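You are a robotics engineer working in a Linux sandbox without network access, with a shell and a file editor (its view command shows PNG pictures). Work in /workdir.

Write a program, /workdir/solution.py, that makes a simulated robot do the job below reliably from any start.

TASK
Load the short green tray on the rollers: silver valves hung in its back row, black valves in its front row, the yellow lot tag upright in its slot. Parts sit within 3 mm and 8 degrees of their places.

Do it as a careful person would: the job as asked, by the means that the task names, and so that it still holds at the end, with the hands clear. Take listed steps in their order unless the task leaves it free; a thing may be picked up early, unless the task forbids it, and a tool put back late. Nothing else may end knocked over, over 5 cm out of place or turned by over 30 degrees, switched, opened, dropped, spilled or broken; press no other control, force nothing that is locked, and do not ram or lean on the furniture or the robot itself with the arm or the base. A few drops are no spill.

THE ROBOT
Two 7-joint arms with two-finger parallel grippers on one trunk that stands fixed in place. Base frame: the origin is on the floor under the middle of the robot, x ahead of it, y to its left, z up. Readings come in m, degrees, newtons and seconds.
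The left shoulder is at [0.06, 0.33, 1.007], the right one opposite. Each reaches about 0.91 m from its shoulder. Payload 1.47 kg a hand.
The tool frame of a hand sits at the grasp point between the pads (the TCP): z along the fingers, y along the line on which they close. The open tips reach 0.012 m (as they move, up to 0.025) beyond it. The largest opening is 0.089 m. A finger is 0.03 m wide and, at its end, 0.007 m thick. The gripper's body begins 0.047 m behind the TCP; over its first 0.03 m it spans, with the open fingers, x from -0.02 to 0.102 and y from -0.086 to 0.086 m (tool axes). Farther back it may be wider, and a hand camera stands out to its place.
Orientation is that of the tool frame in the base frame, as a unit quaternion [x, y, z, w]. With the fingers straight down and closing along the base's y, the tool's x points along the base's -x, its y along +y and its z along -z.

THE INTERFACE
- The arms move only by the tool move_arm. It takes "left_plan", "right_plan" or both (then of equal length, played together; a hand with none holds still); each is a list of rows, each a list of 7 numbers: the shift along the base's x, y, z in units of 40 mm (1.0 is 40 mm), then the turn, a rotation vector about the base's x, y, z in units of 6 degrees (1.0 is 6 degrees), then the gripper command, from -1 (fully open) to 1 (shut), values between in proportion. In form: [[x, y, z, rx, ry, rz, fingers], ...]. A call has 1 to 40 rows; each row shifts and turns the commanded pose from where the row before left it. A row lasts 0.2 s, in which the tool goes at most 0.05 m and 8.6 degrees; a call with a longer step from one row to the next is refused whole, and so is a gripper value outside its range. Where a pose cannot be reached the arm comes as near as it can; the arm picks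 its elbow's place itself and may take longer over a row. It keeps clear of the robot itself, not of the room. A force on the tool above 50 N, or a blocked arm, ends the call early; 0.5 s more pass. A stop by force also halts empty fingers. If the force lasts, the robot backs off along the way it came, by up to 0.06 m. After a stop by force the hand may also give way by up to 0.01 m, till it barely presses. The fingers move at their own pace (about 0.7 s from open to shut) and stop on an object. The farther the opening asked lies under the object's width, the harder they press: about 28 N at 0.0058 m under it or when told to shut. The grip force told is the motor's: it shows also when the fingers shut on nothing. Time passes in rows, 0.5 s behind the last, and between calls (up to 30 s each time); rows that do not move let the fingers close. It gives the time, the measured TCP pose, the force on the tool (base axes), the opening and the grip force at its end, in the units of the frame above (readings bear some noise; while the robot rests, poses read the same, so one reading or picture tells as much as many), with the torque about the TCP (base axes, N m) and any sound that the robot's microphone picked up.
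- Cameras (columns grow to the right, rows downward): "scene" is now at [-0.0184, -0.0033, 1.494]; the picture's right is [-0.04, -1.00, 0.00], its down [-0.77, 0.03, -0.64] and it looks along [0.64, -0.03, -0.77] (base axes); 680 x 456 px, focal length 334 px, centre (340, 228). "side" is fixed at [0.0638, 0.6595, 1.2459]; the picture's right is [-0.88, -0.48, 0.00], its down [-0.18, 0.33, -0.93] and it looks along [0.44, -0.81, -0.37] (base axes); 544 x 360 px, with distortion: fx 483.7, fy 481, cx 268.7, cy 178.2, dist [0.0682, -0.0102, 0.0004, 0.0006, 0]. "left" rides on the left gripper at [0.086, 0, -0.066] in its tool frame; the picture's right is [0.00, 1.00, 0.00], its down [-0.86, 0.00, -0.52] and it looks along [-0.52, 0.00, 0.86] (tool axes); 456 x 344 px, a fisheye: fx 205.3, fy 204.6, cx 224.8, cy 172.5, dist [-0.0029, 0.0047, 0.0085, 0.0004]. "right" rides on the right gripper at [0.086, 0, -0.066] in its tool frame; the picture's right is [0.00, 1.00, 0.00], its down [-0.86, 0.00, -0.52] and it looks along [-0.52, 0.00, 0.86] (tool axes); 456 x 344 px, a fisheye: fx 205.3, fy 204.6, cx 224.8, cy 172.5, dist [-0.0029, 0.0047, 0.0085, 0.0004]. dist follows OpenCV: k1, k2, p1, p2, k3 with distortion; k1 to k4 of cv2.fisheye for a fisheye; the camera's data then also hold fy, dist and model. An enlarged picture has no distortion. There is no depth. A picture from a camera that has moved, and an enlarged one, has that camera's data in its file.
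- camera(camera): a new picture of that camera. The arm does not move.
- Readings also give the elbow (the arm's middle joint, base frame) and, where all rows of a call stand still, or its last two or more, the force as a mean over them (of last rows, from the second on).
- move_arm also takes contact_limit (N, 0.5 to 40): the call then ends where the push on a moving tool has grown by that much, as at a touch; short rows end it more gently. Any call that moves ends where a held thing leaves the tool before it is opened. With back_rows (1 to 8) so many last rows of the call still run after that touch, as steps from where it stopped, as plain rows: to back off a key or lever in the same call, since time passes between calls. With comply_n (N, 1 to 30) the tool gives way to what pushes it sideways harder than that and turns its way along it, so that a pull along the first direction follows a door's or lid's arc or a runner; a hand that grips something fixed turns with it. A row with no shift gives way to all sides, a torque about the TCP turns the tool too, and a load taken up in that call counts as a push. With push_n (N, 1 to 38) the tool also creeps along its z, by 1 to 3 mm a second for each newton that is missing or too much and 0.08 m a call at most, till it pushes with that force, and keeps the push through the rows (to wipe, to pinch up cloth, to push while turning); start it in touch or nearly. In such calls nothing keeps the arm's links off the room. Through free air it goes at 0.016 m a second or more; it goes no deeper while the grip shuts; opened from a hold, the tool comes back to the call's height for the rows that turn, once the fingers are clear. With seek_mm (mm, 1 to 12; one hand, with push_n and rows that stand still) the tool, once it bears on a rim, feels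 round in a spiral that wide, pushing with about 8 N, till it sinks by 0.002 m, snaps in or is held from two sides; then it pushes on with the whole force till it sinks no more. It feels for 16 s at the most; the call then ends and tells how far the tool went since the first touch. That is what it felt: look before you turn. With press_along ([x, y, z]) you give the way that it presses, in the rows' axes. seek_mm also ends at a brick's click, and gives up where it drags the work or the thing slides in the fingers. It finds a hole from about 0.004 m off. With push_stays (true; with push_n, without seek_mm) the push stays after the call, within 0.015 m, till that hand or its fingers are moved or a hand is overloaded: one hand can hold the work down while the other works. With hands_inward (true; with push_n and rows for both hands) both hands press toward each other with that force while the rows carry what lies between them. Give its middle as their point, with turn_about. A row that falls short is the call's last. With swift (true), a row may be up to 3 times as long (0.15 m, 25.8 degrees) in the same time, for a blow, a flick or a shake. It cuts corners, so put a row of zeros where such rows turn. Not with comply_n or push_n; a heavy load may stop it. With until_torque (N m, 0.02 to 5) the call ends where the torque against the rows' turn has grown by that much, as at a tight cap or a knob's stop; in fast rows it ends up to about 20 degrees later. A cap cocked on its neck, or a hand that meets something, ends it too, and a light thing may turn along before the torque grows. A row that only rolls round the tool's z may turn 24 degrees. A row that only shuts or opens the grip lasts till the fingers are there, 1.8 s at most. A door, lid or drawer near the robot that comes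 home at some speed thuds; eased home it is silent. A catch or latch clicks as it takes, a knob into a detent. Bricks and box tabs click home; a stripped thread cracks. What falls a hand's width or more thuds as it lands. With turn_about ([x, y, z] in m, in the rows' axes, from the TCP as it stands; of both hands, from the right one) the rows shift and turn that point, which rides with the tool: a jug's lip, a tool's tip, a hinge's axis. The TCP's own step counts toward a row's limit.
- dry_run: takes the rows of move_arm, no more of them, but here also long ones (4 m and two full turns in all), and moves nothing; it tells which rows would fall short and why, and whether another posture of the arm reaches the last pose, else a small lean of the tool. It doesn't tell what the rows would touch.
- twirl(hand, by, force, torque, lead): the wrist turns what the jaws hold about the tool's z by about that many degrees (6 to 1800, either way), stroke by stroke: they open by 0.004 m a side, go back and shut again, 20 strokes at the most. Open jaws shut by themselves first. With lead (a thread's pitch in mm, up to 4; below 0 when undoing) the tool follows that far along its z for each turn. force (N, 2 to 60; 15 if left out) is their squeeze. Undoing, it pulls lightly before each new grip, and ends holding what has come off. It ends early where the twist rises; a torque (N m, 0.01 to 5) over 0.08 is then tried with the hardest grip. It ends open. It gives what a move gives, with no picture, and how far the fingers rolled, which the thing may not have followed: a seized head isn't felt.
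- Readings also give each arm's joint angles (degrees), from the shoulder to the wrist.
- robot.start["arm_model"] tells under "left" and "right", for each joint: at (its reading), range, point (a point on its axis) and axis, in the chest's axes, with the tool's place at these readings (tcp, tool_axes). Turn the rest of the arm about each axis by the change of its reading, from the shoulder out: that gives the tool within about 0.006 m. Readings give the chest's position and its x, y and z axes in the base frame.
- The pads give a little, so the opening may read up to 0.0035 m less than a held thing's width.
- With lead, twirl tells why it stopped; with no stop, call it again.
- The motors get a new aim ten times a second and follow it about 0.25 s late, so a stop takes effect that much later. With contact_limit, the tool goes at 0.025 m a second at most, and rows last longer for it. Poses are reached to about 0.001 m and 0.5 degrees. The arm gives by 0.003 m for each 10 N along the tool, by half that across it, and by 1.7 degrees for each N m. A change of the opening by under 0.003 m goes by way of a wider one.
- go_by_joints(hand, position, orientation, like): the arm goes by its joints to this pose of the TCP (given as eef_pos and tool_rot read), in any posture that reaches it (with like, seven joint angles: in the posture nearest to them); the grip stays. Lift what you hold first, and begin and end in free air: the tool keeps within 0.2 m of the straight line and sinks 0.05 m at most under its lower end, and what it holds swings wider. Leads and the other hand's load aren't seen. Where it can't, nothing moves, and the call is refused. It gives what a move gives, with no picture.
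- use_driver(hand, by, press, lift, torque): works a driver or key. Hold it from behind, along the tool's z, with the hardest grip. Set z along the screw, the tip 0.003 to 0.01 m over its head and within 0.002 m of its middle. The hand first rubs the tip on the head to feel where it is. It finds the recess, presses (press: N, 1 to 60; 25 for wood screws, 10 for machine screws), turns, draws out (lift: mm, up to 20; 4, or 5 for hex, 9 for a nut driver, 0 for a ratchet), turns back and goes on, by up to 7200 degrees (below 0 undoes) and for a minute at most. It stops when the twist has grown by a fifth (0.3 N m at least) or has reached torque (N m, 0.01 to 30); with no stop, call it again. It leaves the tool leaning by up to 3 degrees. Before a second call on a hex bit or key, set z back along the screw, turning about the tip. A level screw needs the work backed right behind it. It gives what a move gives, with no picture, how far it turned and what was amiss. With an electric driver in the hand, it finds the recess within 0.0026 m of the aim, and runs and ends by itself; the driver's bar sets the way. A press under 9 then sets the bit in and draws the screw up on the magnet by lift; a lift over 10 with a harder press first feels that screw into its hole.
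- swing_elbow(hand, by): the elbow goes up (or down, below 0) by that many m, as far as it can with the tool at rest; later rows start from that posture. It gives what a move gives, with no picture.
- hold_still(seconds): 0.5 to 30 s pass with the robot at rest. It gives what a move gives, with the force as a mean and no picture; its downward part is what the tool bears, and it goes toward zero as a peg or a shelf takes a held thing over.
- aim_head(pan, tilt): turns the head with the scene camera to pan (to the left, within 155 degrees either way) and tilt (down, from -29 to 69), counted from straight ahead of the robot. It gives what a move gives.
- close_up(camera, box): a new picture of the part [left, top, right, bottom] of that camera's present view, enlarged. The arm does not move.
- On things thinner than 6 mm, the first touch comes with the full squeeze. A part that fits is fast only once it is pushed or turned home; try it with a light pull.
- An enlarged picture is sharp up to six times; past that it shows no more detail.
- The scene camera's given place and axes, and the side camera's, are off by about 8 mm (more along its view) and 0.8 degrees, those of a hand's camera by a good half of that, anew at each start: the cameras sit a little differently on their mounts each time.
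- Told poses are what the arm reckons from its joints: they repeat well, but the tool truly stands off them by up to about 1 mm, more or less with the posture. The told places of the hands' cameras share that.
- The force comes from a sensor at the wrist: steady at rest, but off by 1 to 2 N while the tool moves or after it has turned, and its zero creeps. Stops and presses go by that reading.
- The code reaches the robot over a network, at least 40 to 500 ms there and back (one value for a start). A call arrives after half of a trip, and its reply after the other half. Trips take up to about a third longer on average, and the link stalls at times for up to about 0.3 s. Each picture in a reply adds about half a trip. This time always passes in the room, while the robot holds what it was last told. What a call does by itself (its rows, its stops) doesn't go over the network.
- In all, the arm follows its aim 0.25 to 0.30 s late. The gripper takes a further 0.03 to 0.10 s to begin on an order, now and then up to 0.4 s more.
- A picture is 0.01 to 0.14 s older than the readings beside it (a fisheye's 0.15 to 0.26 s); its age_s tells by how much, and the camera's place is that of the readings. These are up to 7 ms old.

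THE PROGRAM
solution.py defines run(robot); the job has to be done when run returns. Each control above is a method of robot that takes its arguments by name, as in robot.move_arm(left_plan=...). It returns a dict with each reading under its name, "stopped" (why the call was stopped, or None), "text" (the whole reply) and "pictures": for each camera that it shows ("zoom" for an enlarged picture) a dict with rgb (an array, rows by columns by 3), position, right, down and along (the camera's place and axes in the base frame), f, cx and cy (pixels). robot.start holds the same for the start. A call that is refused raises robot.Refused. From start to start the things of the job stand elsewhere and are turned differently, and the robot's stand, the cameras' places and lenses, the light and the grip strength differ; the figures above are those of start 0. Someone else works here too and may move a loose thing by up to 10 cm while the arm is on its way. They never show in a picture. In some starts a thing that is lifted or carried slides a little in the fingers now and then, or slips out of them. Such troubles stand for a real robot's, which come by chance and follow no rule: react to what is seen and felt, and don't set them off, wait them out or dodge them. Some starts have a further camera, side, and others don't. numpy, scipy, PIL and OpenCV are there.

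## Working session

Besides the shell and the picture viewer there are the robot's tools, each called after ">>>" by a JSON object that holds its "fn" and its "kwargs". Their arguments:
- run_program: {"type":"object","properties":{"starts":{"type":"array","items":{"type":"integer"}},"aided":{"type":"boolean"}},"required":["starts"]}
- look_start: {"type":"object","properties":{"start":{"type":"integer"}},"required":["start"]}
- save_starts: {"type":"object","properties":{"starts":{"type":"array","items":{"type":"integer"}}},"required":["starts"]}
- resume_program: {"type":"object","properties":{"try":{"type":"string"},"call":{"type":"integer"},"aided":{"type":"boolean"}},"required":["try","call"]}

Start 0 reads:
time: 0.0
left_eef_pos: [0.3888, 0.0431, 1.1003]
left_tool_rot: [0.001, 1.0, -0.001, 0.0]
left_contact_force: [0.0, 0.0, 0.0]
left_moment: [0.0, 0.0, 0.0]
left_finger_gap: 0.0888
left_gripper_force: 0.1
left_joint angles: [43.3, -7.9, -2.0, 103.7, -0.2, 84.2, -138.7]
left_elbow: [0.0701, 0.3231, 1.3039]
right_eef_pos: [0.3207, -0.2248, 1.1443]
right_tool_rot: [0.0, 1.0, 0.0, 0.0]
right_contact_force: [0.0, 0.0, 0.0]
right_moment: [0.0, 0.0, 0.0]
right_finger_gap: 0.0888
right_gripper_force: 0.0
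right_joint angles: [63.6, -40.9, -24.1, 118.3, -15.6, 99.7, -137.8]
right_elbow: [0.0101, -0.4789, 1.26]
chest position: [0.0001, 0.0001, 1.007]
chest axes: [[1.0, -0.0004, 0.0], [0.0004, 1.0, 0.0], [0.0, 0.0, 1.0]]
head pan, tilt: [-2.2, 50.1]
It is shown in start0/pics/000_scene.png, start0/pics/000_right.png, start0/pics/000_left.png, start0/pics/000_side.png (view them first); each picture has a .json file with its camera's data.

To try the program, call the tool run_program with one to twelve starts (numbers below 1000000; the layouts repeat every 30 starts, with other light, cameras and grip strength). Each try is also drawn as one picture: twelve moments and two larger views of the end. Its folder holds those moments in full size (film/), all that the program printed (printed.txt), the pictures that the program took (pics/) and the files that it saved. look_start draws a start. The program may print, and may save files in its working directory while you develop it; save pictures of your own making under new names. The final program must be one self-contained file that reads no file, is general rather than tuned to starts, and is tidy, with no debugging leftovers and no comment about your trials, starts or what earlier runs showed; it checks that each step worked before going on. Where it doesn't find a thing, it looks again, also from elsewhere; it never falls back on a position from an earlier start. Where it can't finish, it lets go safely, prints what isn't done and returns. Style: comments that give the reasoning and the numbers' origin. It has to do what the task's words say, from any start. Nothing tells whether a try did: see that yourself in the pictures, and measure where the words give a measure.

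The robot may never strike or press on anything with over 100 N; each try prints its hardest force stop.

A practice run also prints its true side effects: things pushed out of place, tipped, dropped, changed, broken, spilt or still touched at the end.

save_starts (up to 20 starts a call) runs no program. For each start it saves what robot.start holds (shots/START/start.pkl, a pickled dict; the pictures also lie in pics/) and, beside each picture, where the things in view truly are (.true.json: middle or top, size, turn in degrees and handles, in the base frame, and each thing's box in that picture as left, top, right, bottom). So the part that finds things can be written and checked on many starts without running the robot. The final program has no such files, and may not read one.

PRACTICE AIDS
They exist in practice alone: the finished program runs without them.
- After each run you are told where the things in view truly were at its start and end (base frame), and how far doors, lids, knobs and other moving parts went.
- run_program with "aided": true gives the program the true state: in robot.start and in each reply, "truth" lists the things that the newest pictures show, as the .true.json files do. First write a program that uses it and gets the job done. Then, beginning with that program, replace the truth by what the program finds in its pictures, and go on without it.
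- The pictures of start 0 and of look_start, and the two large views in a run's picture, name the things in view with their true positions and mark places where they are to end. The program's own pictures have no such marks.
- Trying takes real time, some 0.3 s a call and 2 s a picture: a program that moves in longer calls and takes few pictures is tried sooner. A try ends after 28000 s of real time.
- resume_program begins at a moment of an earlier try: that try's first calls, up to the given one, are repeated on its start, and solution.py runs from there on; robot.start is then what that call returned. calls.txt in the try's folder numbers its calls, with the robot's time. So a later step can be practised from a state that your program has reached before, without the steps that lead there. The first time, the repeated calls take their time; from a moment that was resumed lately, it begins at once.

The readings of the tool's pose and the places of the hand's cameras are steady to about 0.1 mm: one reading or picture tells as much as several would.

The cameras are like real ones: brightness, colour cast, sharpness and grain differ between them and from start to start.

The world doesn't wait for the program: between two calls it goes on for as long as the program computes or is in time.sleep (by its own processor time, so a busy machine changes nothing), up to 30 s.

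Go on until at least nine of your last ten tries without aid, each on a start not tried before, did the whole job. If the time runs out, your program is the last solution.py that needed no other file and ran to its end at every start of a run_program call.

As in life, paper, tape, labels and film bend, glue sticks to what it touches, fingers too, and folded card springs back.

```bash
cd /workdir; ls -laR . | head -50; for f in start0/pics/*.json; do echo $f; cat $f; echo; done; python3 -c "import cv2, scipy, numpy, sys; print(cv2.__version__, scipy.__version__, numpy.__version__, sys.version)"; nproc; free -g
```

```text
.:
total 16
drwxr-xr-x  4 agent agent 4096 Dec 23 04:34 .
drwxr-xr-x 22 root  root  4096 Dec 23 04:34 ..
drwxr-xr-x  2 agent agent 4096 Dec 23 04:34 pics
drwxr-xr-x  3 agent agent 4096 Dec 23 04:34 start0

./pics:
total 8
drwxr-xr-x 2 agent agent 4096 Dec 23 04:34 .
drwxr-xr-x 4 agent agent 4096 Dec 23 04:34 ..

./start0:
total 12
drwxr-xr-x 3 agent agent 4096 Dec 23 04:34 .
drwxr-xr-x 4 agent agent 4096 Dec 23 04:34 ..
drwxr-xr-x 2 agent agent 4096 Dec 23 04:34 pics

./start0/pics:
total 1256
drwxr-xr-x 2 agent agent   4096 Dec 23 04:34 .
drwxr-xr-x 3 agent agent   4096 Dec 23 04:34 ..
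-rw-r--r-- 1 agent agent    272 Jan  1  1970 000_left.json
-rw-r--r-- 1 agent agent 258582 Jan  1  1970 000_left.png
-rw-r--r-- 1 agent agent    272 Jan  1  1970 000_right.json
-rw-r--r-- 1 agent agent 256390 Jan  1  1970 000_right.png
-rw-r--r-- 1 agent agent    197 Jan  1  1970 000_scene.json
-rw-r--r-- 1 agent agent 416486 Jan  1  1970 000_scene.png
-rw-r--r-- 1 agent agent    277 Jan  1  1970 000_side.json
-rw-r--r-- 1 agent agent 321540 Jan  1  1970 000_side.png
start0/pics/000_left.json
{"position": [0.3032, 0.0434, 1.1654], "right": [0.002, 1.0, -0.0011], "down": [0.8568, -0.0011, 0.5158], "along": [0.5158, -0.0019, -0.8568], "f": 205.3, "cx": 224.8, "cy": 172.5, "fy": 204.6, "dist": [-0.0029, 0.0047, 0.0085, 0.0004], "model": "fisheye", "age_s": 0.177}
start0/pics/000_right.json
{"position": [0.2336, -0.2252, 1.2102], "right": [0.0011, 1.0, 0.0007], "down": [0.8571, -0.0014, 0.5152], "along": [0.5152, 0.0001, -0.8571], "f": 205.3, "cx": 224.8, "cy": 172.5, "fy": 204.6, "dist": [-0.0029, 0.0047, 0.0085, 0.0004], "model": "fisheye", "age_s": 0.186}
start0/pics/000_scene.json
{"position": [-0.0184, -0.0033, 1.494], "right": [-0.0391, -0.9992, 0.0], "down": [-0.7665, 0.03, -0.6416], "along": [0.6411, -0.0251, -0.767], "f": 333.8, "cx": 340.0, "cy": 228.0, "age_s": 0.024}
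start0/pics/000_side.json
{"position": [0.0638, 0.6595, 1.2459], "right": [-0.8777, -0.4792, 0.0], "down": [-0.1795, 0.3288, -0.9272], "along": [0.4443, -0.8138, -0.3746], "f": 483.7, "cx": 268.7, "cy": 178.2, "fy": 481.0, "dist": [0.0682, -0.0102, 0.0004, 0.0006, 0], "model": "radial", "age_s": 0.031}
4.12.0 1.16.1 2.3.5 3.13.15 (main, Aug  5 2026, 12:25:43) [GCC 15.3.0]
2
               total        used        free      shared  buff/cache   available
Mem:               3           0           3           0           0           3
Swap:              0           0           0
```

View /workdir/start0/pics/000_scene.png

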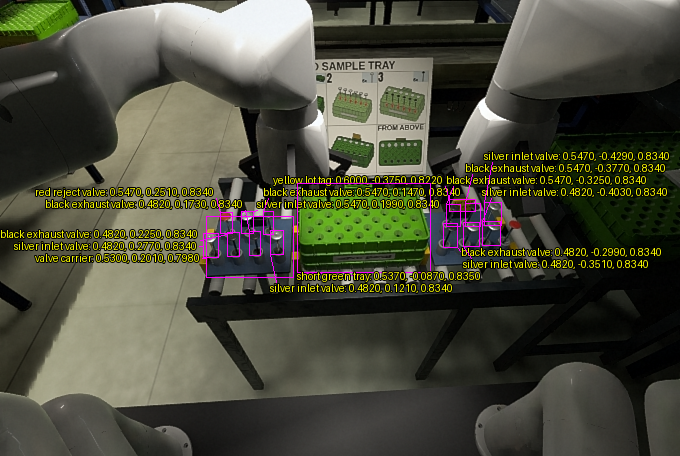

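View /workdir/start0/pics/000_right.png

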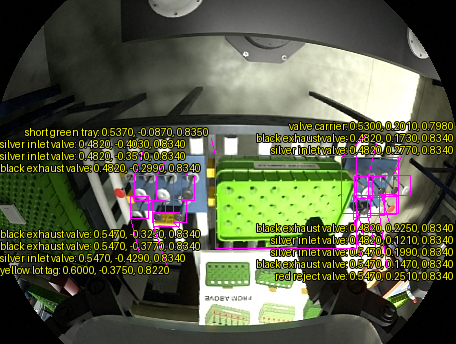

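View /workdir/start0/pics/000_left.png

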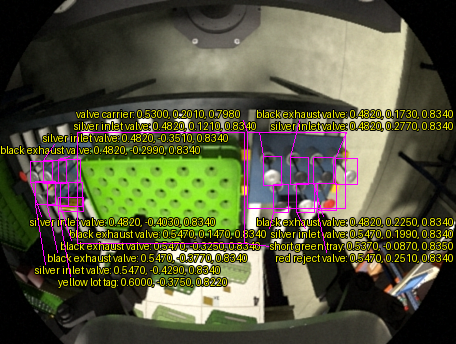

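View /workdir/start0/pics/000_side.png

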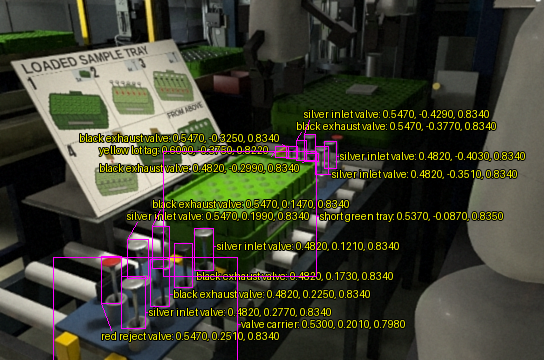

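>>> {"fn": "save_starts", "kwargs": {"starts": [0,1,2,3,4,5,6,7,8,9,10,11]}}

```text
shots/0: start.pkl, pics/000_scene.true.json, pics/000_right.true.json, pics/000_left.true.json, pics/000_side.true.json
shots/1: start.pkl, pics/000_scene.true.json, pics/000_right.true.json, pics/000_left.true.json, pics/000_side.true.json
shots/2: start.pkl, pics/000_scene.true.json, pics/000_right.true.json, pics/000_left.true.json, pics/000_side.true.json
shots/3: start.pkl, pics/000_scene.true.json, pics/000_right.true.json, pics/000_left.true.json, pics/000_side.true.json
shots/4: start.pkl, pics/000_scene.true.json, pics/000_right.true.json, pics/000_left.true.json, pics/000_side.true.json
shots/5: start.pkl, pics/000_scene.true.json, pics/000_right.true.json, pics/000_left.true.json, pics/000_side.true.json
shots/6: start.pkl, pics/000_scene.true.json, pics/000_right.true.json, pics/000_left.true.json, pics/000_side.true.json
shots/7: start.pkl, pics/000_scene.true.json, pics/000_right.true.json, pics/000_left.true.json, pics/000_side.true.json
shots/8: start.pkl, pics/000_scene.true.json, pics/000_right.true.json, pics/000_left.true.json, pics/000_side.true.json
shots/9: start.pkl, pics/000_scene.true.json, pics/000_right.true.json, pics/000_left.true.json, pics/000_side.true.json
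shots/10: start.pkl, pics/000_scene.true.json, pics/000_right.true.json, pics/000_left.true.json, pics/000_side.true.json
shots/11: start.pkl, pics/000_scene.true.json, pics/000_right.true.json, pics/000_left.true.json, pics/000_side.true.json
```

```bash
cd /workdir; ls -la shots/0 shots/0/pics; cat shots/0/pics/000_scene.true.json; python3 -c "
import pickle
s=pickle.load(open('shots/0/start.pkl','rb'))
for k,v in s.items():
    if k=='pictures':
        for c,p in v.items(): print(c,{a:(b if a!='rgb' else b.shape) for a,b in p.items()})
    else: print(k,repr(v))
"
```

```text
shots/0:
total 2420
drwxr-xr-x  3 agent agent    4096 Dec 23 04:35 .
drwxr-xr-x 14 agent agent    4096 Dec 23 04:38 ..
drwxr-xr-x  2 agent agent    4096 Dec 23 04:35 pics
-rw-r--r--  1 agent agent 2464394 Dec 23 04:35 start.pkl

shots/0/pics:
total 1244
drwxr-xr-x 2 agent agent   4096 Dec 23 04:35 .
drwxr-xr-x 3 agent agent   4096 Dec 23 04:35 ..
-rw-r--r-- 1 agent agent    272 Jan  1  1970 000_left.json
-rw-r--r-- 1 agent agent 252069 Jan  1  1970 000_left.png
-rw-r--r-- 1 agent agent   2887 Jan  1  1970 000_left.true.json
-rw-r--r-- 1 agent agent    272 Jan  1  1970 000_right.json
-rw-r--r-- 1 agent agent 249423 Jan  1  1970 000_right.png
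-rw-r--r-- 1 agent agent   2902 Jan  1  1970 000_right.true.json
-rw-r--r-- 1 agent agent    197 Jan  1  1970 000_scene.json
-rw-r--r-- 1 agent agent 413100 Jan  1  1970 000_scene.png
-rw-r--r-- 1 agent agent   2902 Jan  1  1970 000_scene.true.json
-rw-r--r-- 1 agent agent    277 Jan  1  1970 000_side.json
-rw-r--r-- 1 agent agent 313611 Jan  1  1970 000_side.png
-rw-r--r-- 1 agent agent   2901 Jan  1  1970 000_side.true.json
{"time_s": 0.0, "things": [{"name": "silver inlet valve", "centre": [0.482, 0.277, 0.834], "size": [0.03, 0.03, 0.096], "yaw": -180.0, "tilt": 3, "foot_top_z": [0.785, 0.883], "box": [203, 233, 218, 257]}, {"name": "black exhaust valve", "centre": [0.482, 0.225, 0.834], "size": [0.025, 0.025, 0.096], "yaw": -180.0, "tilt": 3, "foot_top_z": [0.785, 0.883], "box": [227, 232, 239, 256]}, {"name": "black exhaust valve", "centre": [0.482, 0.173, 0.834], "size": [0.025, 0.025, 0.096], "yaw": -180.0, "tilt": 3, "foot_top_z": [0.785, 0.883], "box": [249, 231, 260, 255]}, {"name": "silver inlet valve", "centre": [0.482, 0.121, 0.834], "size": [0.03, 0.03, 0.096], "yaw": -180.0, "tilt": 3, "foot_top_z": [0.785, 0.883], "box": [270, 230, 283, 254]}, {"name": "silver inlet valve", "centre": [0.547, 0.199, 0.834], "size": [0.03, 0.03, 0.096], "yaw": -180.0, "tilt": 3, "foot_top_z": [0.785, 0.883], "box": [241, 211, 253, 233]}, {"name": "black exhaust valve", "centre": [0.547, 0.147, 0.834], "size": [0.025, 0.025, 0.096], "yaw": -180.0, "tilt": 3, "foot_top_z": [0.785, 0.883], "box": [263, 211, 273, 234]}, {"name": "black exhaust valve", "centre": [0.482, -0.299, 0.834], "size": [0.025, 0.025, 0.096], "yaw": -180.0, "tilt": 3, "foot_top_z": [0.785, 0.883], "box": [443, 223, 457, 247]}, {"name": "silver inlet valve", "centre": [0.482, -0.351, 0.834], "size": [0.03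, 0.03, 0.096], "yaw": -180.0, "tilt": 3, "foot_top_z": [0.785, 0.883], "box": [463, 222, 479, 246]}, {"name": "silver inlet valve", "centre": [0.482, -0.403, 0.834], "size": [0.03, 0.03, 0.096], "yaw": -180.0, "tilt": 3, "foot_top_z": [0.785, 0.883], "box": [482, 221, 500, 245]}, {"name": "black exhaust valve", "centre": [0.547, -0.325, 0.834], "size": [0.025, 0.025, 0.096], "yaw": -180.0, "tilt": 3, "foot_top_z": [0.785, 0.883], "box": [446, 204, 460, 226]}, {"name": "black exhaust valve", "centre": [0.547, -0.377, 0.834], "size": [0.025, 0.025, 0.096], "yaw": -180.0, "tilt": 3, "foot_top_z": [0.785, 0.883], "box": [465, 203, 480, 226]}, {"name": "silver inlet valve", "centre": [0.547, -0.429, 0.834], "size": [0.03, 0.03, 0.096], "yaw": -180.0, "tilt": 3, "foot_top_z": [0.785, 0.883], "box": [484, 202, 501, 225]}, {"name": "yellow lot tag", "centre": [0.6, -0.375, 0.822], "size": [0.06, 0.004, 0.065], "yaw": -90.0, "tilt": 0, "foot_top_z": [0.79, 0.855], "box": [449, 199, 475, 211]}, {"name": "short green tray", "centre": [0.537, -0.087, 0.835], "size": [0.314, 0.195, 0.119], "yaw": -90.0, "tilt": 0, "foot_top_z": [0.776, 0.895], "box": [297, 183, 430, 272]}, {"name": "red reject valve", "centre": [0.547, 0.251, 0.834], "size": [0.028, 0.028, 0.096], "yaw": -180.0, "tilt": 3, "foot_top_z": [0.785, 0.883], "box": [220, 212, 232, 233]}, {"name": "valve carrier", "centre": [0.53, 0.201, 0.798], "size": [0.21, 0.18, 0.045], "yaw": -90.0, "tilt": 0, "foot_top_z": [0.776, 0.821], "box": [206, 216, 293, 277]}]}stopped None
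text 'time: 0.0\nleft_eef_pos: [0.3888, 0.0431, 1.1003]\nleft_tool_rot: [0.001, 1.0, -0.001, 0.0]\nleft_contact_force: [0.0, 0.0, 0.0]\nleft_moment: [0.0, 0.0, 0.0]\nleft_finger_gap: 0.0888\nleft_gripper_force: 0.1\nleft_joint angles: [43.3, -7.9, -2.0, 103.7, -0.2, 84.2, -138.7]\nleft_elbow: [0.0701, 0.3231, 1.3039]\nright_eef_pos: [0.3207, -0.2248, 1.1443]\nright_tool_rot: [0.0, 1.0, 0.0, 0.0]\nright_contact_force: [0.0, 0.0, 0.0]\nright_moment: [0.0, 0.0, 0.0]\nright_finger_gap: 0.0888\nright_gripper_force: 0.0\nright_joint angles: [63.6, -40.9, -24.1, 118.3, -15.6, 99.7, -137.8]\nright_elbow: [0.0101, -0.4789, 1.26]\nchest position: [0.0001, 0.0001, 1.007]\nchest axes: [[1.0, -0.0004, 0.0], [0.0004, 1.0, 0.0], [0.0, 0.0, 1.0]]\nhead pan, tilt: [-2.2, 50.1]'
time 0.0
left_eef_pos [0.3888, 0.0431, 1.1003]
left_tool_rot [0.001, 1.0, -0.001, 0.0]
left_contact_force [0.0, 0.0, 0.0]
left_moment [0.0, 0.0, 0.0]
left_finger_gap 0.0888
left_gripper_force 0.1
left_joint angles [43.3, -7.9, -2.0, 103.7, -0.2, 84.2, -138.7]
left_elbow [0.0701, 0.3231, 1.3039]
right_eef_pos [0.3207, -0.2248, 1.1443]
right_tool_rot [0.0, 1.0, 0.0, 0.0]
right_contact_force [0.0, 0.0, 0.0]
right_moment [0.0, 0.0, 0.0]
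right_finger_gap 0.0888
right_gripper_force 0.0
right_joint angles [63.6, -40.9, -24.1, 118.3, -15.6, 99.7, -137.8]
right_elbow [0.0101, -0.4789, 1.26]
chest position [0.0001, 0.0001, 1.007]
chest axes [[1.0, -0.0004, 0.0], [0.0004, 1.0, 0.0], [0.0, 0.0, 1.0]]
head pan, tilt [-2.2, 50.1]
scene {'position': array([-0.0184, -0.0033,  1.494 ]), 'right': array([-0.0391, -0.9992,  0.    ]), 'down': array([-0.7665,  0.03  , -0.6416]), 'along': array([ 0.6411, -0.0251, -0.767 ]), 'f': 333.8, 'cx': 340.0, 'cy': 228.0, 'age_s': 0.024, 'rgb': (456, 680, 3)}
right {'position': array([ 0.2336, -0.2252,  1.2102]), 'right': array([1.1e-03, 1.0e+00, 7.0e-04]), 'down': array([ 0.8571, -0.0014,  0.5152]), 'along': array([ 5.152e-01,  1.000e-04, -8.571e-01]), 'f': 205.3, 'cx': 224.8, 'cy': 172.5, 'fy': 204.6, 'dist': array([-0.0029,  0.0047,  0.0085,  0.0004]), 'model': 'fisheye', 'age_s': 0.186, 'rgb': (344, 456, 3)}
left {'position': array([0.3032, 0.0434, 1.1654]), 'right': array([ 0.002 ,  1.    , -0.0011]), 'down': array([ 0.8568, -0.0011,  0.5158]), 'along': array([ 0.5158, -0.0019, -0.8568]), 'f': 205.3, 'cx': 224.8, 'cy': 172.5, 'fy': 204.6, 'dist': array([-0.0029,  0.0047,  0.0085,  0.0004]), 'model': 'fisheye', 'age_s': 0.177, 'rgb': (344, 456, 3)}
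side {'position': array([0.0638, 0.6595, 1.2459]), 'right': array([-0.8777, -0.4792,  0.    ]), 'down': array([-0.1795,  0.3288, -0.9272]), 'along': array([ 0.4443, -0.8138, -0.3746]), 'f': 483.7, 'cx': 268.7, 'cy': 178.2, 'fy': 481.0, 'dist': array([ 0.0682, -0.0102,  0.0004,  0.0006,  0.    ]), 'model': 'radial', 'age_s': 0.031, 'rgb': (360, 544, 3)}
arm_model {'left': {'at': [43.28, -7.94, -2.0, 103.7, -0.23, 84.19, -138.73], 'range': [[-175.0, 175.0], [-116.0, 118.0], [-175.0, 175.0], [-3.0, 181.0], [-175.0, 175.0], [-95.0, 178.0], [-175.0, 175.0]], 'point': [[0.06, 0.33, 0.0], [0.06, 0.33, 0.0], [0.0305, 0.3577, 0.2902], [0.0696, 0.3234, 0.2974], [0.3316, 0.0936, 0.3401], [0.3316, 0.0936, 0.3401], [0.3887, 0.0433, 0.2432]], 'axis': [[0.0, 0.0, -1.0], [0.6856, 0.728, 0.0], [0.1005, -0.0947, -0.9904], [0.66, 0.7512, -0.0048], [-0.7471, 0.657, 0.1005], [0.6603, 0.751, -0.0008], [-0.0001, 0.0011, 1.0]], 'slides': [False, False, False, False, False, False, False], 'tcp': [0.3887, 0.0431, 0.0934], 'tool_axes': [[-1.0, 0.0009, -0.0001], [0.0009, 1.0, -0.0011], [0.0001, -0.0011, -1.0]]}, 'right': {'at': [63.6, -40.9, -24.06, 118.26, -15.65, 99.71, -137.76], 'range': [[-175.0, 175.0], [-116.0, 118.0], [-175.0, 175.0], [-3.0, 181.0], [-175.0, 175.0], [-95.0, 178.0], [-175.0, 175.0]], 'point': [[0.06, -0.33, 0.0], [0.06, -0.33, 0.0], [-0.0253, -0.5018, 0.2215], [0.01, -0.4789, 0.2529], [0.2647, -0.2759, 0.3842], [0.2647, -0.2759, 0.3842], [0.3209, -0.2248, 0.2872]], 'axis': [[0.0, 0.0, 1.0], [-0.8957, 0.4446, 0.0], [-0.2911, -0.5864, 0.7559], [-0.6809, 0.682, 0.2669], [0.7298, 0.6626, 0.1686], [-0.6724, 0.7402, 0.0011], [-0.0007, 0.0008, -1.0]], 'slides': [False, False, False, False, False, False, False], 'tcp': [0.3208, -0.2246, 0.1374], 'tool_axes': [[-1.0, -0.0001, 0.0007],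 [-0.0001, 1.0, 0.0008], [-0.0007, 0.0008, -1.0]]}}
```

```bash
cd /workdir; mkdir -p tmp; python3 -c "
import cv2, numpy as np, json
im=cv2.imread('shots/0/pics/000_side.png'); cv2.imwrite('tmp/a.png',cv2.resize(im,None,fx=2.5,fy=2.5,interpolation=cv2.INTER_CUBIC))
ims=[cv2.imread(f'shots/{i}/pics/000_scene.png') for i in range(12)]
cv2.imwrite('tmp/b.png',np.vstack([np.hstack(ims[i:i+2]) for i in range(0,6,2)]))
cv2.imwrite('tmp/c.png',np.vstack([np.hstack(ims[i:i+2]) for i in range(6,12,2)]))
for i in range(12):
    t=json.load(open(f'shots/{i}/pics/000_scene.true.json'))['things']
    print(i, len(t))
    for x in t: print('   ',x['name'],x['centre'],x['size'],x['yaw'],x['tilt'],x['foot_top_z'], {k:v for k,v in x.items() if k not in ('name','centre','size','yaw','tilt','foot_top_z','box')}) if i<4 or 'valve' not in x['name'] or 'carr' in x['name'] else None
"
```

```text
0 16
    silver inlet valve [0.482, 0.277, 0.834] [0.03, 0.03, 0.096] -180.0 3 [0.785, 0.883] {}
    black exhaust valve [0.482, 0.225, 0.834] [0.025, 0.025, 0.096] -180.0 3 [0.785, 0.883] {}
    black exhaust valve [0.482, 0.173, 0.834] [0.025, 0.025, 0.096] -180.0 3 [0.785, 0.883] {}
    silver inlet valve [0.482, 0.121, 0.834] [0.03, 0.03, 0.096] -180.0 3 [0.785, 0.883] {}
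    silver inlet valve [0.547, 0.199, 0.834] [0.03, 0.03, 0.096] -180.0 3 [0.785, 0.883] {}
    black exhaust valve [0.547, 0.147, 0.834] [0.025, 0.025, 0.096] -180.0 3 [0.785, 0.883] {}
    black exhaust valve [0.482, -0.299, 0.834] [0.025, 0.025, 0.096] -180.0 3 [0.785, 0.883] {}
    silver inlet valve [0.482, -0.351, 0.834] [0.03, 0.03, 0.096] -180.0 3 [0.785, 0.883] {}
    silver inlet valve [0.482, -0.403, 0.834] [0.03, 0.03, 0.096] -180.0 3 [0.785, 0.883] {}
    black exhaust valve [0.547, -0.325, 0.834] [0.025, 0.025, 0.096] -180.0 3 [0.785, 0.883] {}
    black exhaust valve [0.547, -0.377, 0.834] [0.025, 0.025, 0.096] -180.0 3 [0.785, 0.883] {}
    silver inlet valve [0.547, -0.429, 0.834] [0.03, 0.03, 0.096] -180.0 3 [0.785, 0.883] {}
    yellow lot tag [0.6, -0.375, 0.822] [0.06, 0.004, 0.065] -90.0 0 [0.79, 0.855] {}
    short green tray [0.537, -0.087, 0.835] [0.314, 0.195, 0.119] -90.0 0 [0.776, 0.895] {}
    red reject valve [0.547, 0.251, 0.834] [0.028, 0.028, 0.096] -180.0 3 [0.785, 0.883] {}
    valve carrier [0.53, 0.201, 0.798] [0.21, 0.18, 0.045] -90.0 0 [0.776, 0.821] {}
1 16
    silver inlet valve [0.382, 0.227, 0.834] [0.03, 0.03, 0.096] -180.0 3 [0.785, 0.883] {}
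    black exhaust valve [0.382, 0.175, 0.834] [0.025, 0.025, 0.096] -180.0 3 [0.785, 0.883] {}
    black exhaust valve [0.382, 0.123, 0.834] [0.025, 0.025, 0.096] -180.0 3 [0.785, 0.883] {}
    silver inlet valve [0.382, 0.071, 0.834] [0.03, 0.03, 0.096] -180.0 3 [0.785, 0.883] {}
    silver inlet valve [0.447, 0.149, 0.834] [0.03, 0.03, 0.096] -180.0 3 [0.785, 0.883] {}
    black exhaust valve [0.447, 0.097, 0.834] [0.025, 0.025, 0.096] -180.0 3 [0.785, 0.883] {}
    black exhaust valve [0.382, -0.349, 0.834] [0.025, 0.025, 0.096] -180.0 3 [0.785, 0.883] {}
    silver inlet valve [0.382, -0.401, 0.834] [0.03, 0.03, 0.096] -180.0 3 [0.785, 0.883] {}
    silver inlet valve [0.382, -0.453, 0.834] [0.03, 0.03, 0.096] -180.0 3 [0.785, 0.883] {}
    black exhaust valve [0.447, -0.375, 0.834] [0.025, 0.025, 0.096] -180.0 3 [0.785, 0.883] {}
    black exhaust valve [0.447, -0.427, 0.834] [0.025, 0.025, 0.096] -180.0 3 [0.785, 0.883] {}
    silver inlet valve [0.447, -0.479, 0.834] [0.03, 0.03, 0.096] -180.0 3 [0.785, 0.883] {}
    yellow lot tag [0.5, -0.425, 0.822] [0.06, 0.004, 0.065] -90.0 0 [0.79, 0.855] {}
    short green tray [0.437, -0.137, 0.835] [0.314, 0.195, 0.119] -90.0 0 [0.776, 0.895] {}
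    red reject valve [0.447, 0.201, 0.834] [0.028, 0.028, 0.096] -180.0 3 [0.785, 0.883] {}
    red reject valve [0.382, -0.505, 0.834] [0.028, 0.028, 0.096] -180.0 3 [0.785, 0.883] {}
2 16
    silver inlet valve [0.282, 0.427, 0.834] [0.03, 0.03, 0.096] -180.0 3 [0.785, 0.883] {}
    black exhaust valve [0.282, 0.375, 0.834] [0.025, 0.025, 0.096] -180.0 3 [0.785, 0.883] {}
    black exhaust valve [0.282, 0.323, 0.834] [0.025, 0.025, 0.096] -180.0 3 [0.785, 0.883] {}
    silver inlet valve [0.282, 0.271, 0.834] [0.03, 0.03, 0.096] -180.0 3 [0.785, 0.883] {}
    silver inlet valve [0.347, 0.349, 0.834] [0.03, 0.03, 0.096] -180.0 3 [0.785, 0.883] {}
    black exhaust valve [0.347, 0.297, 0.834] [0.025, 0.025, 0.096] -180.0 3 [0.785, 0.883] {}
    black exhaust valve [0.282, -0.149, 0.834] [0.025, 0.025, 0.096] -180.0 3 [0.785, 0.883] {}
    silver inlet valve [0.282, -0.201, 0.834] [0.03, 0.03, 0.096] -180.0 3 [0.785, 0.883] {}
    silver inlet valve [0.282, -0.253, 0.834] [0.03, 0.03, 0.096] -180.0 3 [0.785, 0.883] {}
    black exhaust valve [0.347, -0.175, 0.834] [0.025, 0.025, 0.096] -180.0 3 [0.785, 0.883] {}
    black exhaust valve [0.347, -0.227, 0.834] [0.025, 0.025, 0.096] -180.0 3 [0.785, 0.883] {}
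    silver inlet valve [0.347, -0.279, 0.834] [0.03, 0.03, 0.096] -180.0 3 [0.785, 0.883] {}
    yellow lot tag [0.4, -0.225, 0.822] [0.06, 0.004, 0.065] -90.0 0 [0.79, 0.855] {}
    red reject valve [0.282, -0.305, 0.834] [0.028, 0.028, 0.096] -180.0 3 [0.785, 0.883] {}
    short green tray [0.338, 0.063, 0.835] [0.314, 0.195, 0.119] -90.0 0 [0.776, 0.895] {}
    leaflet [0.598, 0.057, 0.989] [0.42, 0.193, 0.265] -90.0 0 [0.856, 1.121] {}
3 16
    silver inlet valve [0.332, 0.227, 0.834] [0.03, 0.03, 0.096] -180.0 3 [0.785, 0.883] {}
    black exhaust valve [0.332, 0.175, 0.834] [0.025, 0.025, 0.096] -180.0 3 [0.785, 0.883] {}
    black exhaust valve [0.332, 0.123, 0.834] [0.025, 0.025, 0.096] -180.0 3 [0.785, 0.883] {}
    silver inlet valve [0.332, 0.071, 0.834] [0.03, 0.03, 0.096] -180.0 3 [0.785, 0.883] {}
    silver inlet valve [0.397, 0.149, 0.834] [0.03, 0.03, 0.096] -180.0 3 [0.785, 0.883] {}
    black exhaust valve [0.397, 0.097, 0.834] [0.025, 0.025, 0.096] -180.0 3 [0.785, 0.883] {}
    black exhaust valve [0.332, -0.349, 0.834] [0.025, 0.025, 0.096] -180.0 3 [0.785, 0.883] {}
    silver inlet valve [0.332, -0.401, 0.834] [0.03, 0.03, 0.096] -180.0 3 [0.785, 0.883] {}
    silver inlet valve [0.332, -0.453, 0.834] [0.03, 0.03, 0.096] -180.0 3 [0.785, 0.883] {}
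    black exhaust valve [0.397, -0.375, 0.834] [0.025, 0.025, 0.096] -180.0 3 [0.785, 0.883] {}
    black exhaust valve [0.397, -0.427, 0.834] [0.025, 0.025, 0.096] -180.0 3 [0.785, 0.883] {}
    silver inlet valve [0.397, -0.479, 0.834] [0.03, 0.03, 0.096] -180.0 3 [0.785, 0.883] {}
    yellow lot tag [0.45, -0.425, 0.822] [0.06, 0.004, 0.065] -90.0 0 [0.79, 0.855] {}
    red reject valve [0.332, -0.505, 0.834] [0.028, 0.028, 0.096] -180.0 3 [0.785, 0.883] {}
    short green tray [0.388, -0.137, 0.835] [0.314, 0.195, 0.119] -90.0 0 [0.776, 0.895] {}
    red reject valve [0.397, 0.201, 0.834] [0.028, 0.028, 0.096] -180.0 3 [0.785, 0.883] {}
4 16
    yellow lot tag [0.6, -0.325, 0.822] [0.06, 0.004, 0.065] -90.0 0 [0.79, 0.855] {}
    short green tray [0.537, -0.037, 0.835] [0.314, 0.195, 0.119] -90.0 0 [0.776, 0.895] {}
    valve carrier [0.53, -0.325, 0.798] [0.21, 0.18, 0.045] -90.0 0 [0.776, 0.821] {}
5 16
    yellow lot tag [0.55, -0.275, 0.822] [0.06, 0.004, 0.065] -90.0 0 [0.79, 0.855] {}
    short green tray [0.488, 0.013, 0.835] [0.314, 0.195, 0.119] -90.0 0 [0.776, 0.895] {}
    valve carrier [0.48, 0.301, 0.798] [0.21, 0.18, 0.045] -90.0 0 [0.776, 0.821] {}
6 16
    yellow lot tag [0.5, -0.425, 0.822] [0.06, 0.004, 0.065] -90.0 0 [0.79, 0.855] {}
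    short green tray [0.437, -0.137, 0.835] [0.314, 0.195, 0.119] -90.0 0 [0.776, 0.895] {}
    leaflet [0.702, -0.137, 0.989] [0.42, 0.193, 0.265] -90.0 0 [0.856, 1.121] {}
7 16
    yellow lot tag [0.4, -0.325, 0.822] [0.06, 0.004, 0.065] -90.0 0 [0.79, 0.855] {}
    leaflet [0.602, -0.037, 0.989] [0.42, 0.193, 0.265] -90.0 0 [0.856, 1.121] {}
    short green tray [0.337, -0.037, 0.835] [0.314, 0.195, 0.119] -90.0 0 [0.776, 0.895] {}
8 16
    yellow lot tag [0.45, -0.225, 0.822] [0.06, 0.004, 0.065] -90.0 0 [0.79, 0.855] {}
    short green tray [0.388, 0.063, 0.835] [0.314, 0.195, 0.119] -90.0 0 [0.776, 0.895] {}
    valve carrier [0.38, -0.225, 0.798] [0.21, 0.18, 0.045] -90.0 0 [0.776, 0.821] {}
9 16
    yellow lot tag [0.45, -0.225, 0.822] [0.06, 0.004, 0.065] -90.0 0 [0.79, 0.855] {}
    short green tray [0.388, 0.063, 0.835] [0.314, 0.195, 0.119] -90.0 0 [0.776, 0.895] {}
    valve carrier [0.38, -0.225, 0.798] [0.21, 0.18, 0.045] -90.0 0 [0.776, 0.821] {}
10 16
    yellow lot tag [0.45, -0.425, 0.822] [0.06, 0.004, 0.065] -90.0 0 [0.79, 0.855] {}
    short green tray [0.387, -0.137, 0.835] [0.314, 0.195, 0.119] -90.0 0 [0.776, 0.895] {}
    leaflet [0.652, -0.137, 0.989] [0.42, 0.193, 0.265] -90.0 0 [0.856, 1.121] {}
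11 16
    yellow lot tag [0.45, -0.425, 0.822] [0.06, 0.004, 0.065] -90.0 0 [0.79, 0.855] {}
    short green tray [0.388, -0.137, 0.835] [0.314, 0.195, 0.119] -90.0 0 [0.776, 0.895] {}
    leaflet [0.649, -0.151, 0.989] [0.42, 0.193, 0.265] -90.0 0 [0.856, 1.121] {}
```

View /workdir/tmp/a.png

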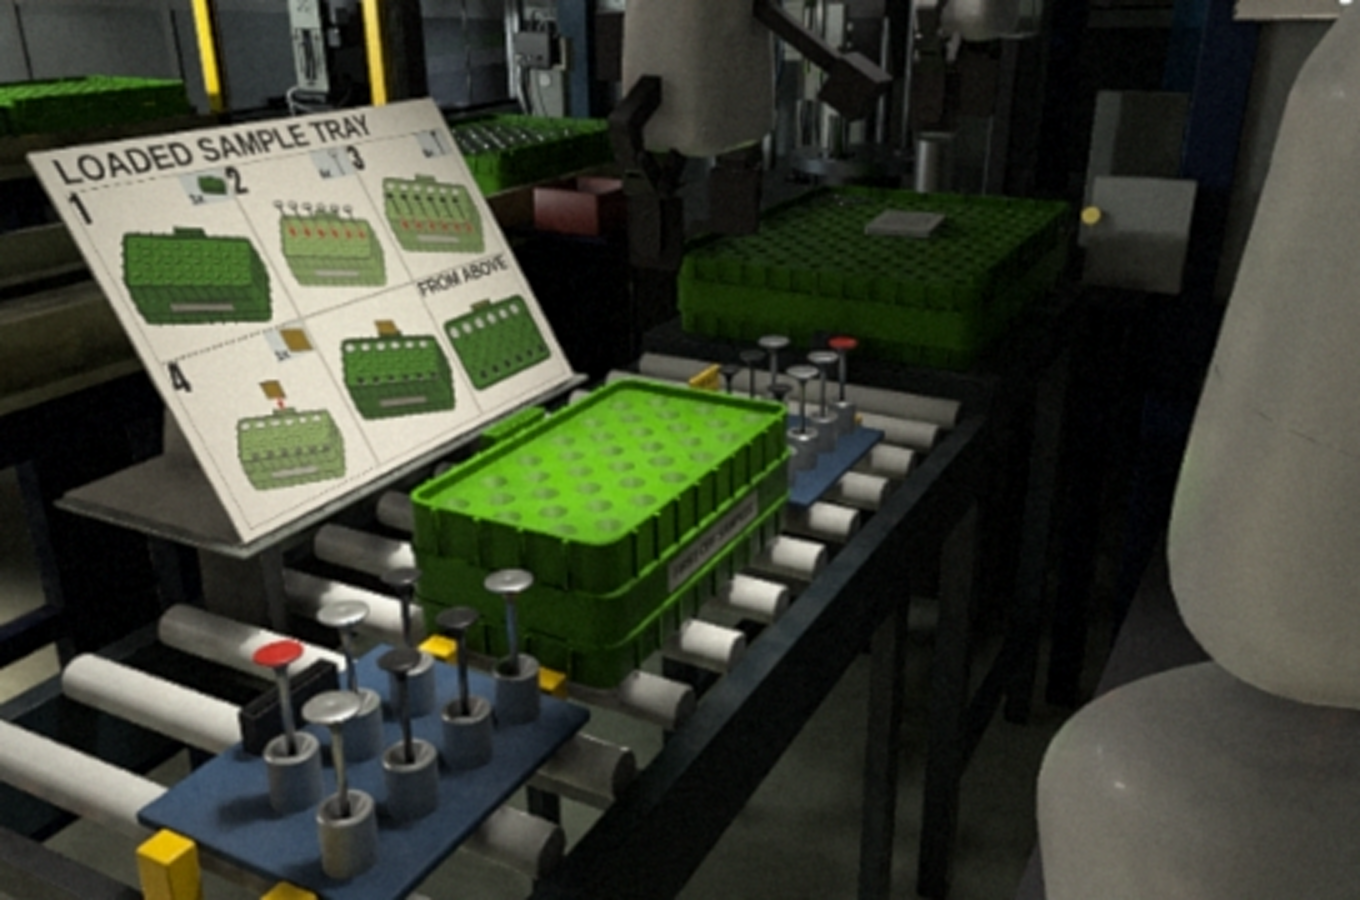

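View /workdir/tmp/b.png

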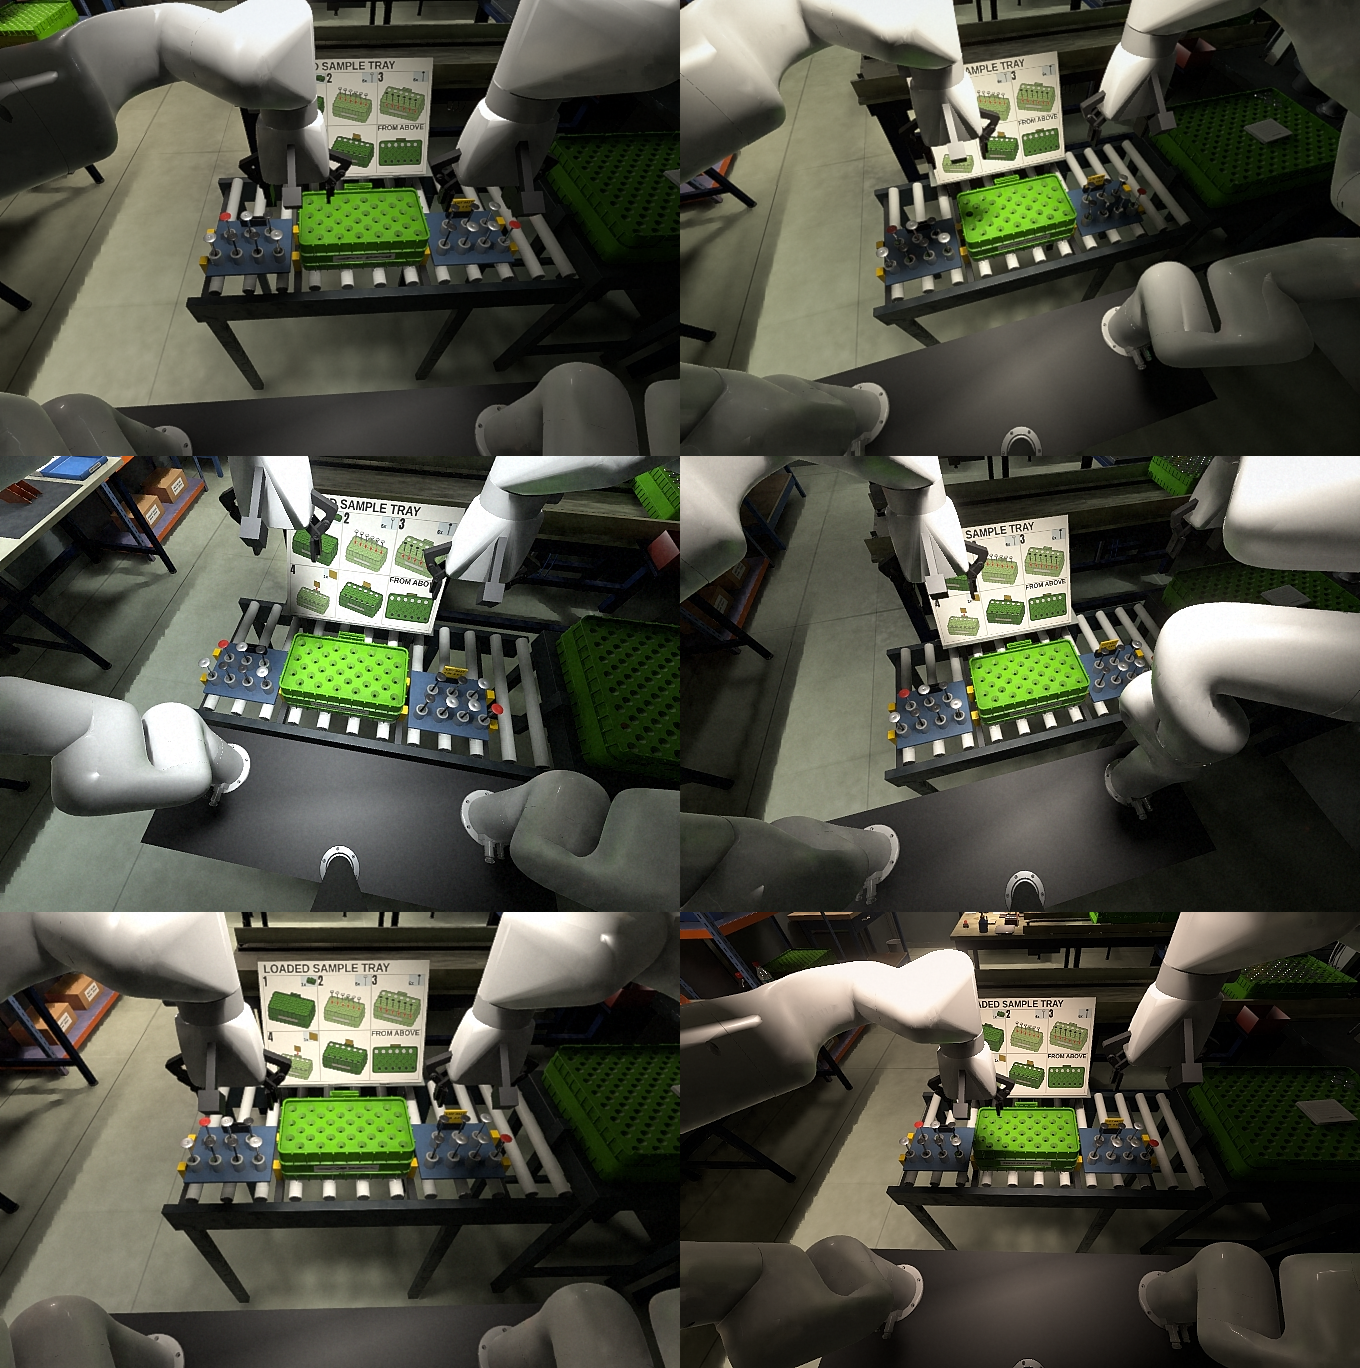

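View /workdir/tmp/c.png

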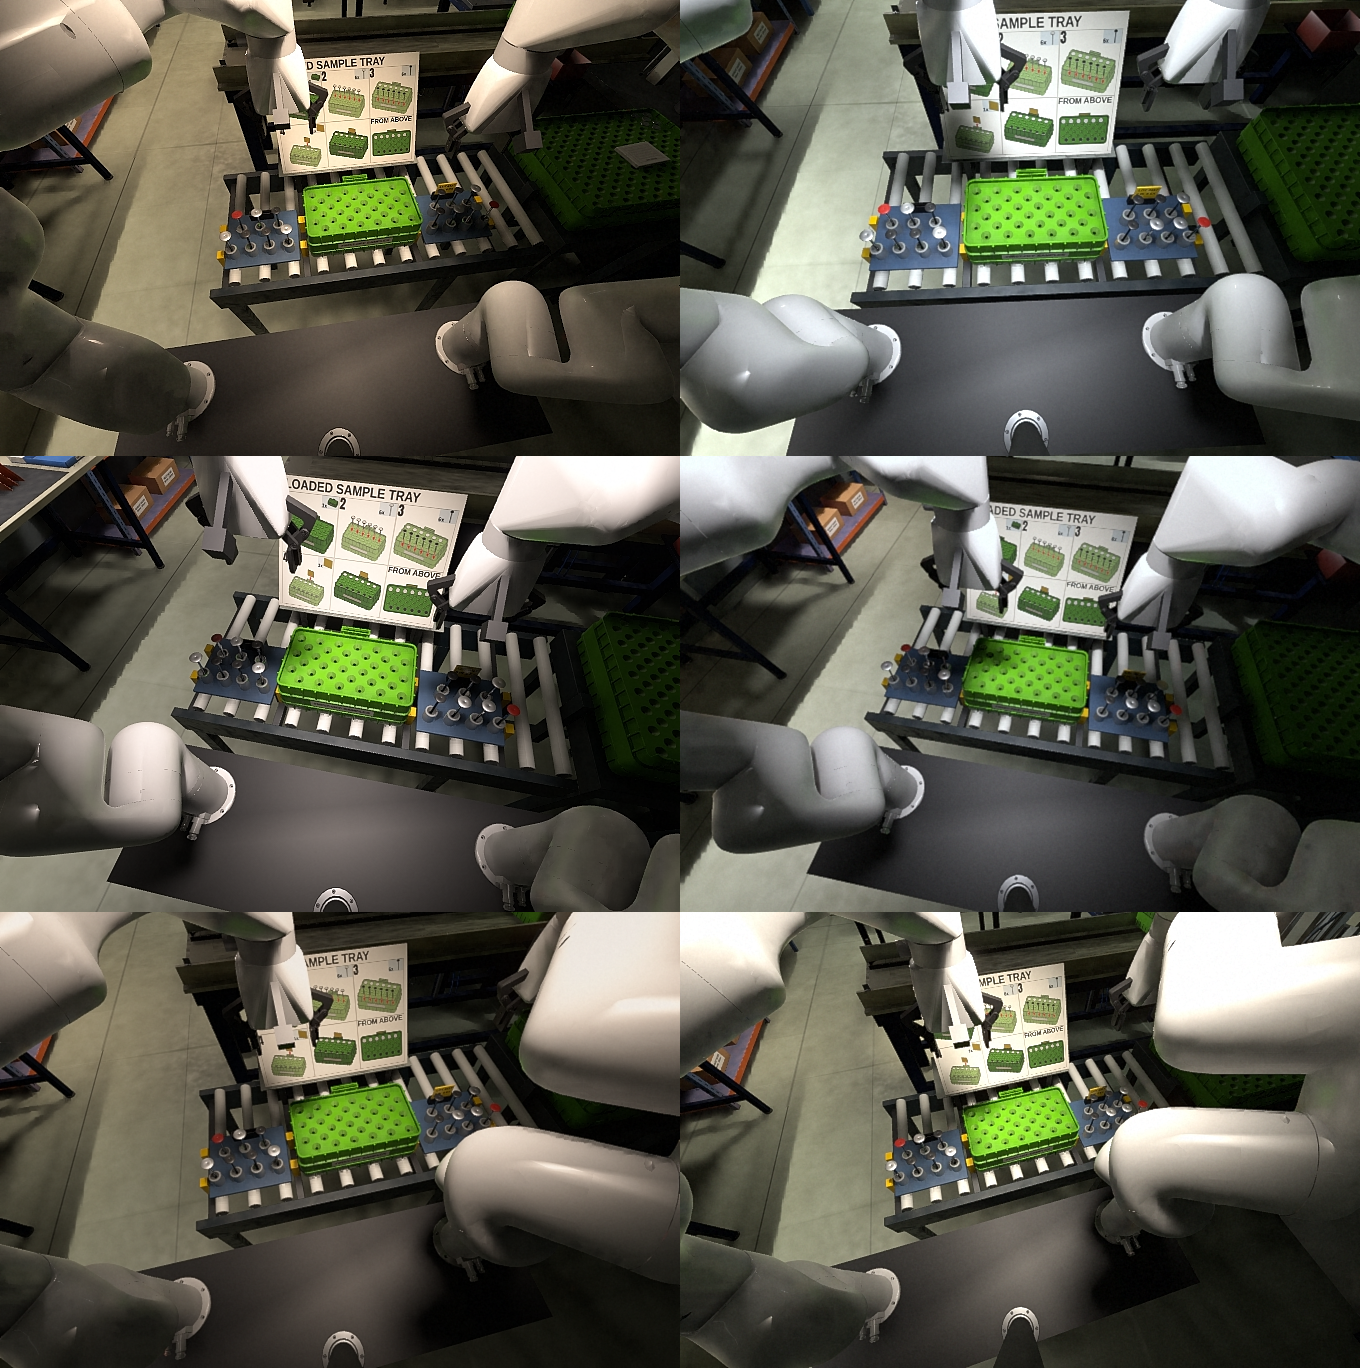

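```bash
cd /workdir; cat > solution.py <<'EOF'
import numpy as np, pickle, os
from scipy.spatial.transform import Rotation as Rot

def run(robot):
    print(os.getcwd(), os.listdir('.'))
    st = robot.start
    print([t['name'] for t in st['truth']] if isinstance(st['truth'], list) else st['truth'])
    def goto(hand, p, R, g=-1):
        nonlocal st
        p0 = np.array(st[hand+'_eef_pos']); R0 = Rot.from_quat(st[hand+'_tool_rot'])
        d = np.array(p)-p0; w = np.degrees((R*R0.inv()).as_rotvec())
        n = int(max(1, np.ceil(np.linalg.norm(d)/0.04), np.ceil(np.linalg.norm(w)/7)))
        rows = [list(d/n/0.04)+list(w/n/6)+[g] for _ in range(n)]
        st = robot.move_arm(**{hand+'_plan': rows})
        print(st['text']); print(list(st['pictures']), st.keys())
    down = Rot.from_quat([0,1,0,0])
    goto('left', [0.35,0.40,1.12], down)
    goto('right', [0.30,-0.50,1.14], down)
    r = robot.close_up(camera='scene', box=[290,50,440,180]); print(r['text']); print({k:(v if k!='rgb' else v.shape) for k,v in r['pictures']['zoom'].items()})
    robot.close_up(camera='scene', box=[285,170,445,280])
    robot.close_up(camera='scene', box=[190,195,310,285])
    robot.close_up(camera='scene', box=[420,190,540,280])
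    tilt = Rot.from_euler('y', 31, degrees=True)*down
    goto('left', [0.57,-0.087,1.0], down)
    r = robot.camera(camera='left')
    r = robot.close_up(camera='left', box=[110,20,340,190]); print(r['text']); print({k:(v if k!='rgb' else v.shape) for k,v in r['pictures']['zoom'].items()})
    goto('left', [0.57,0.2,1.0], down)
    goto('left', [0.55,0.2,0.95], down)
    r = robot.camera(camera='left')
    r = robot.close_up(camera='left', box=[110,20,340,190])
    goto('right', [0.55,-0.375,0.97], down)
    r = robot.camera(camera='right')
    r = robot.close_up(camera='right', box=[110,60,340,230])
EOF
```

```text
(no output)
```

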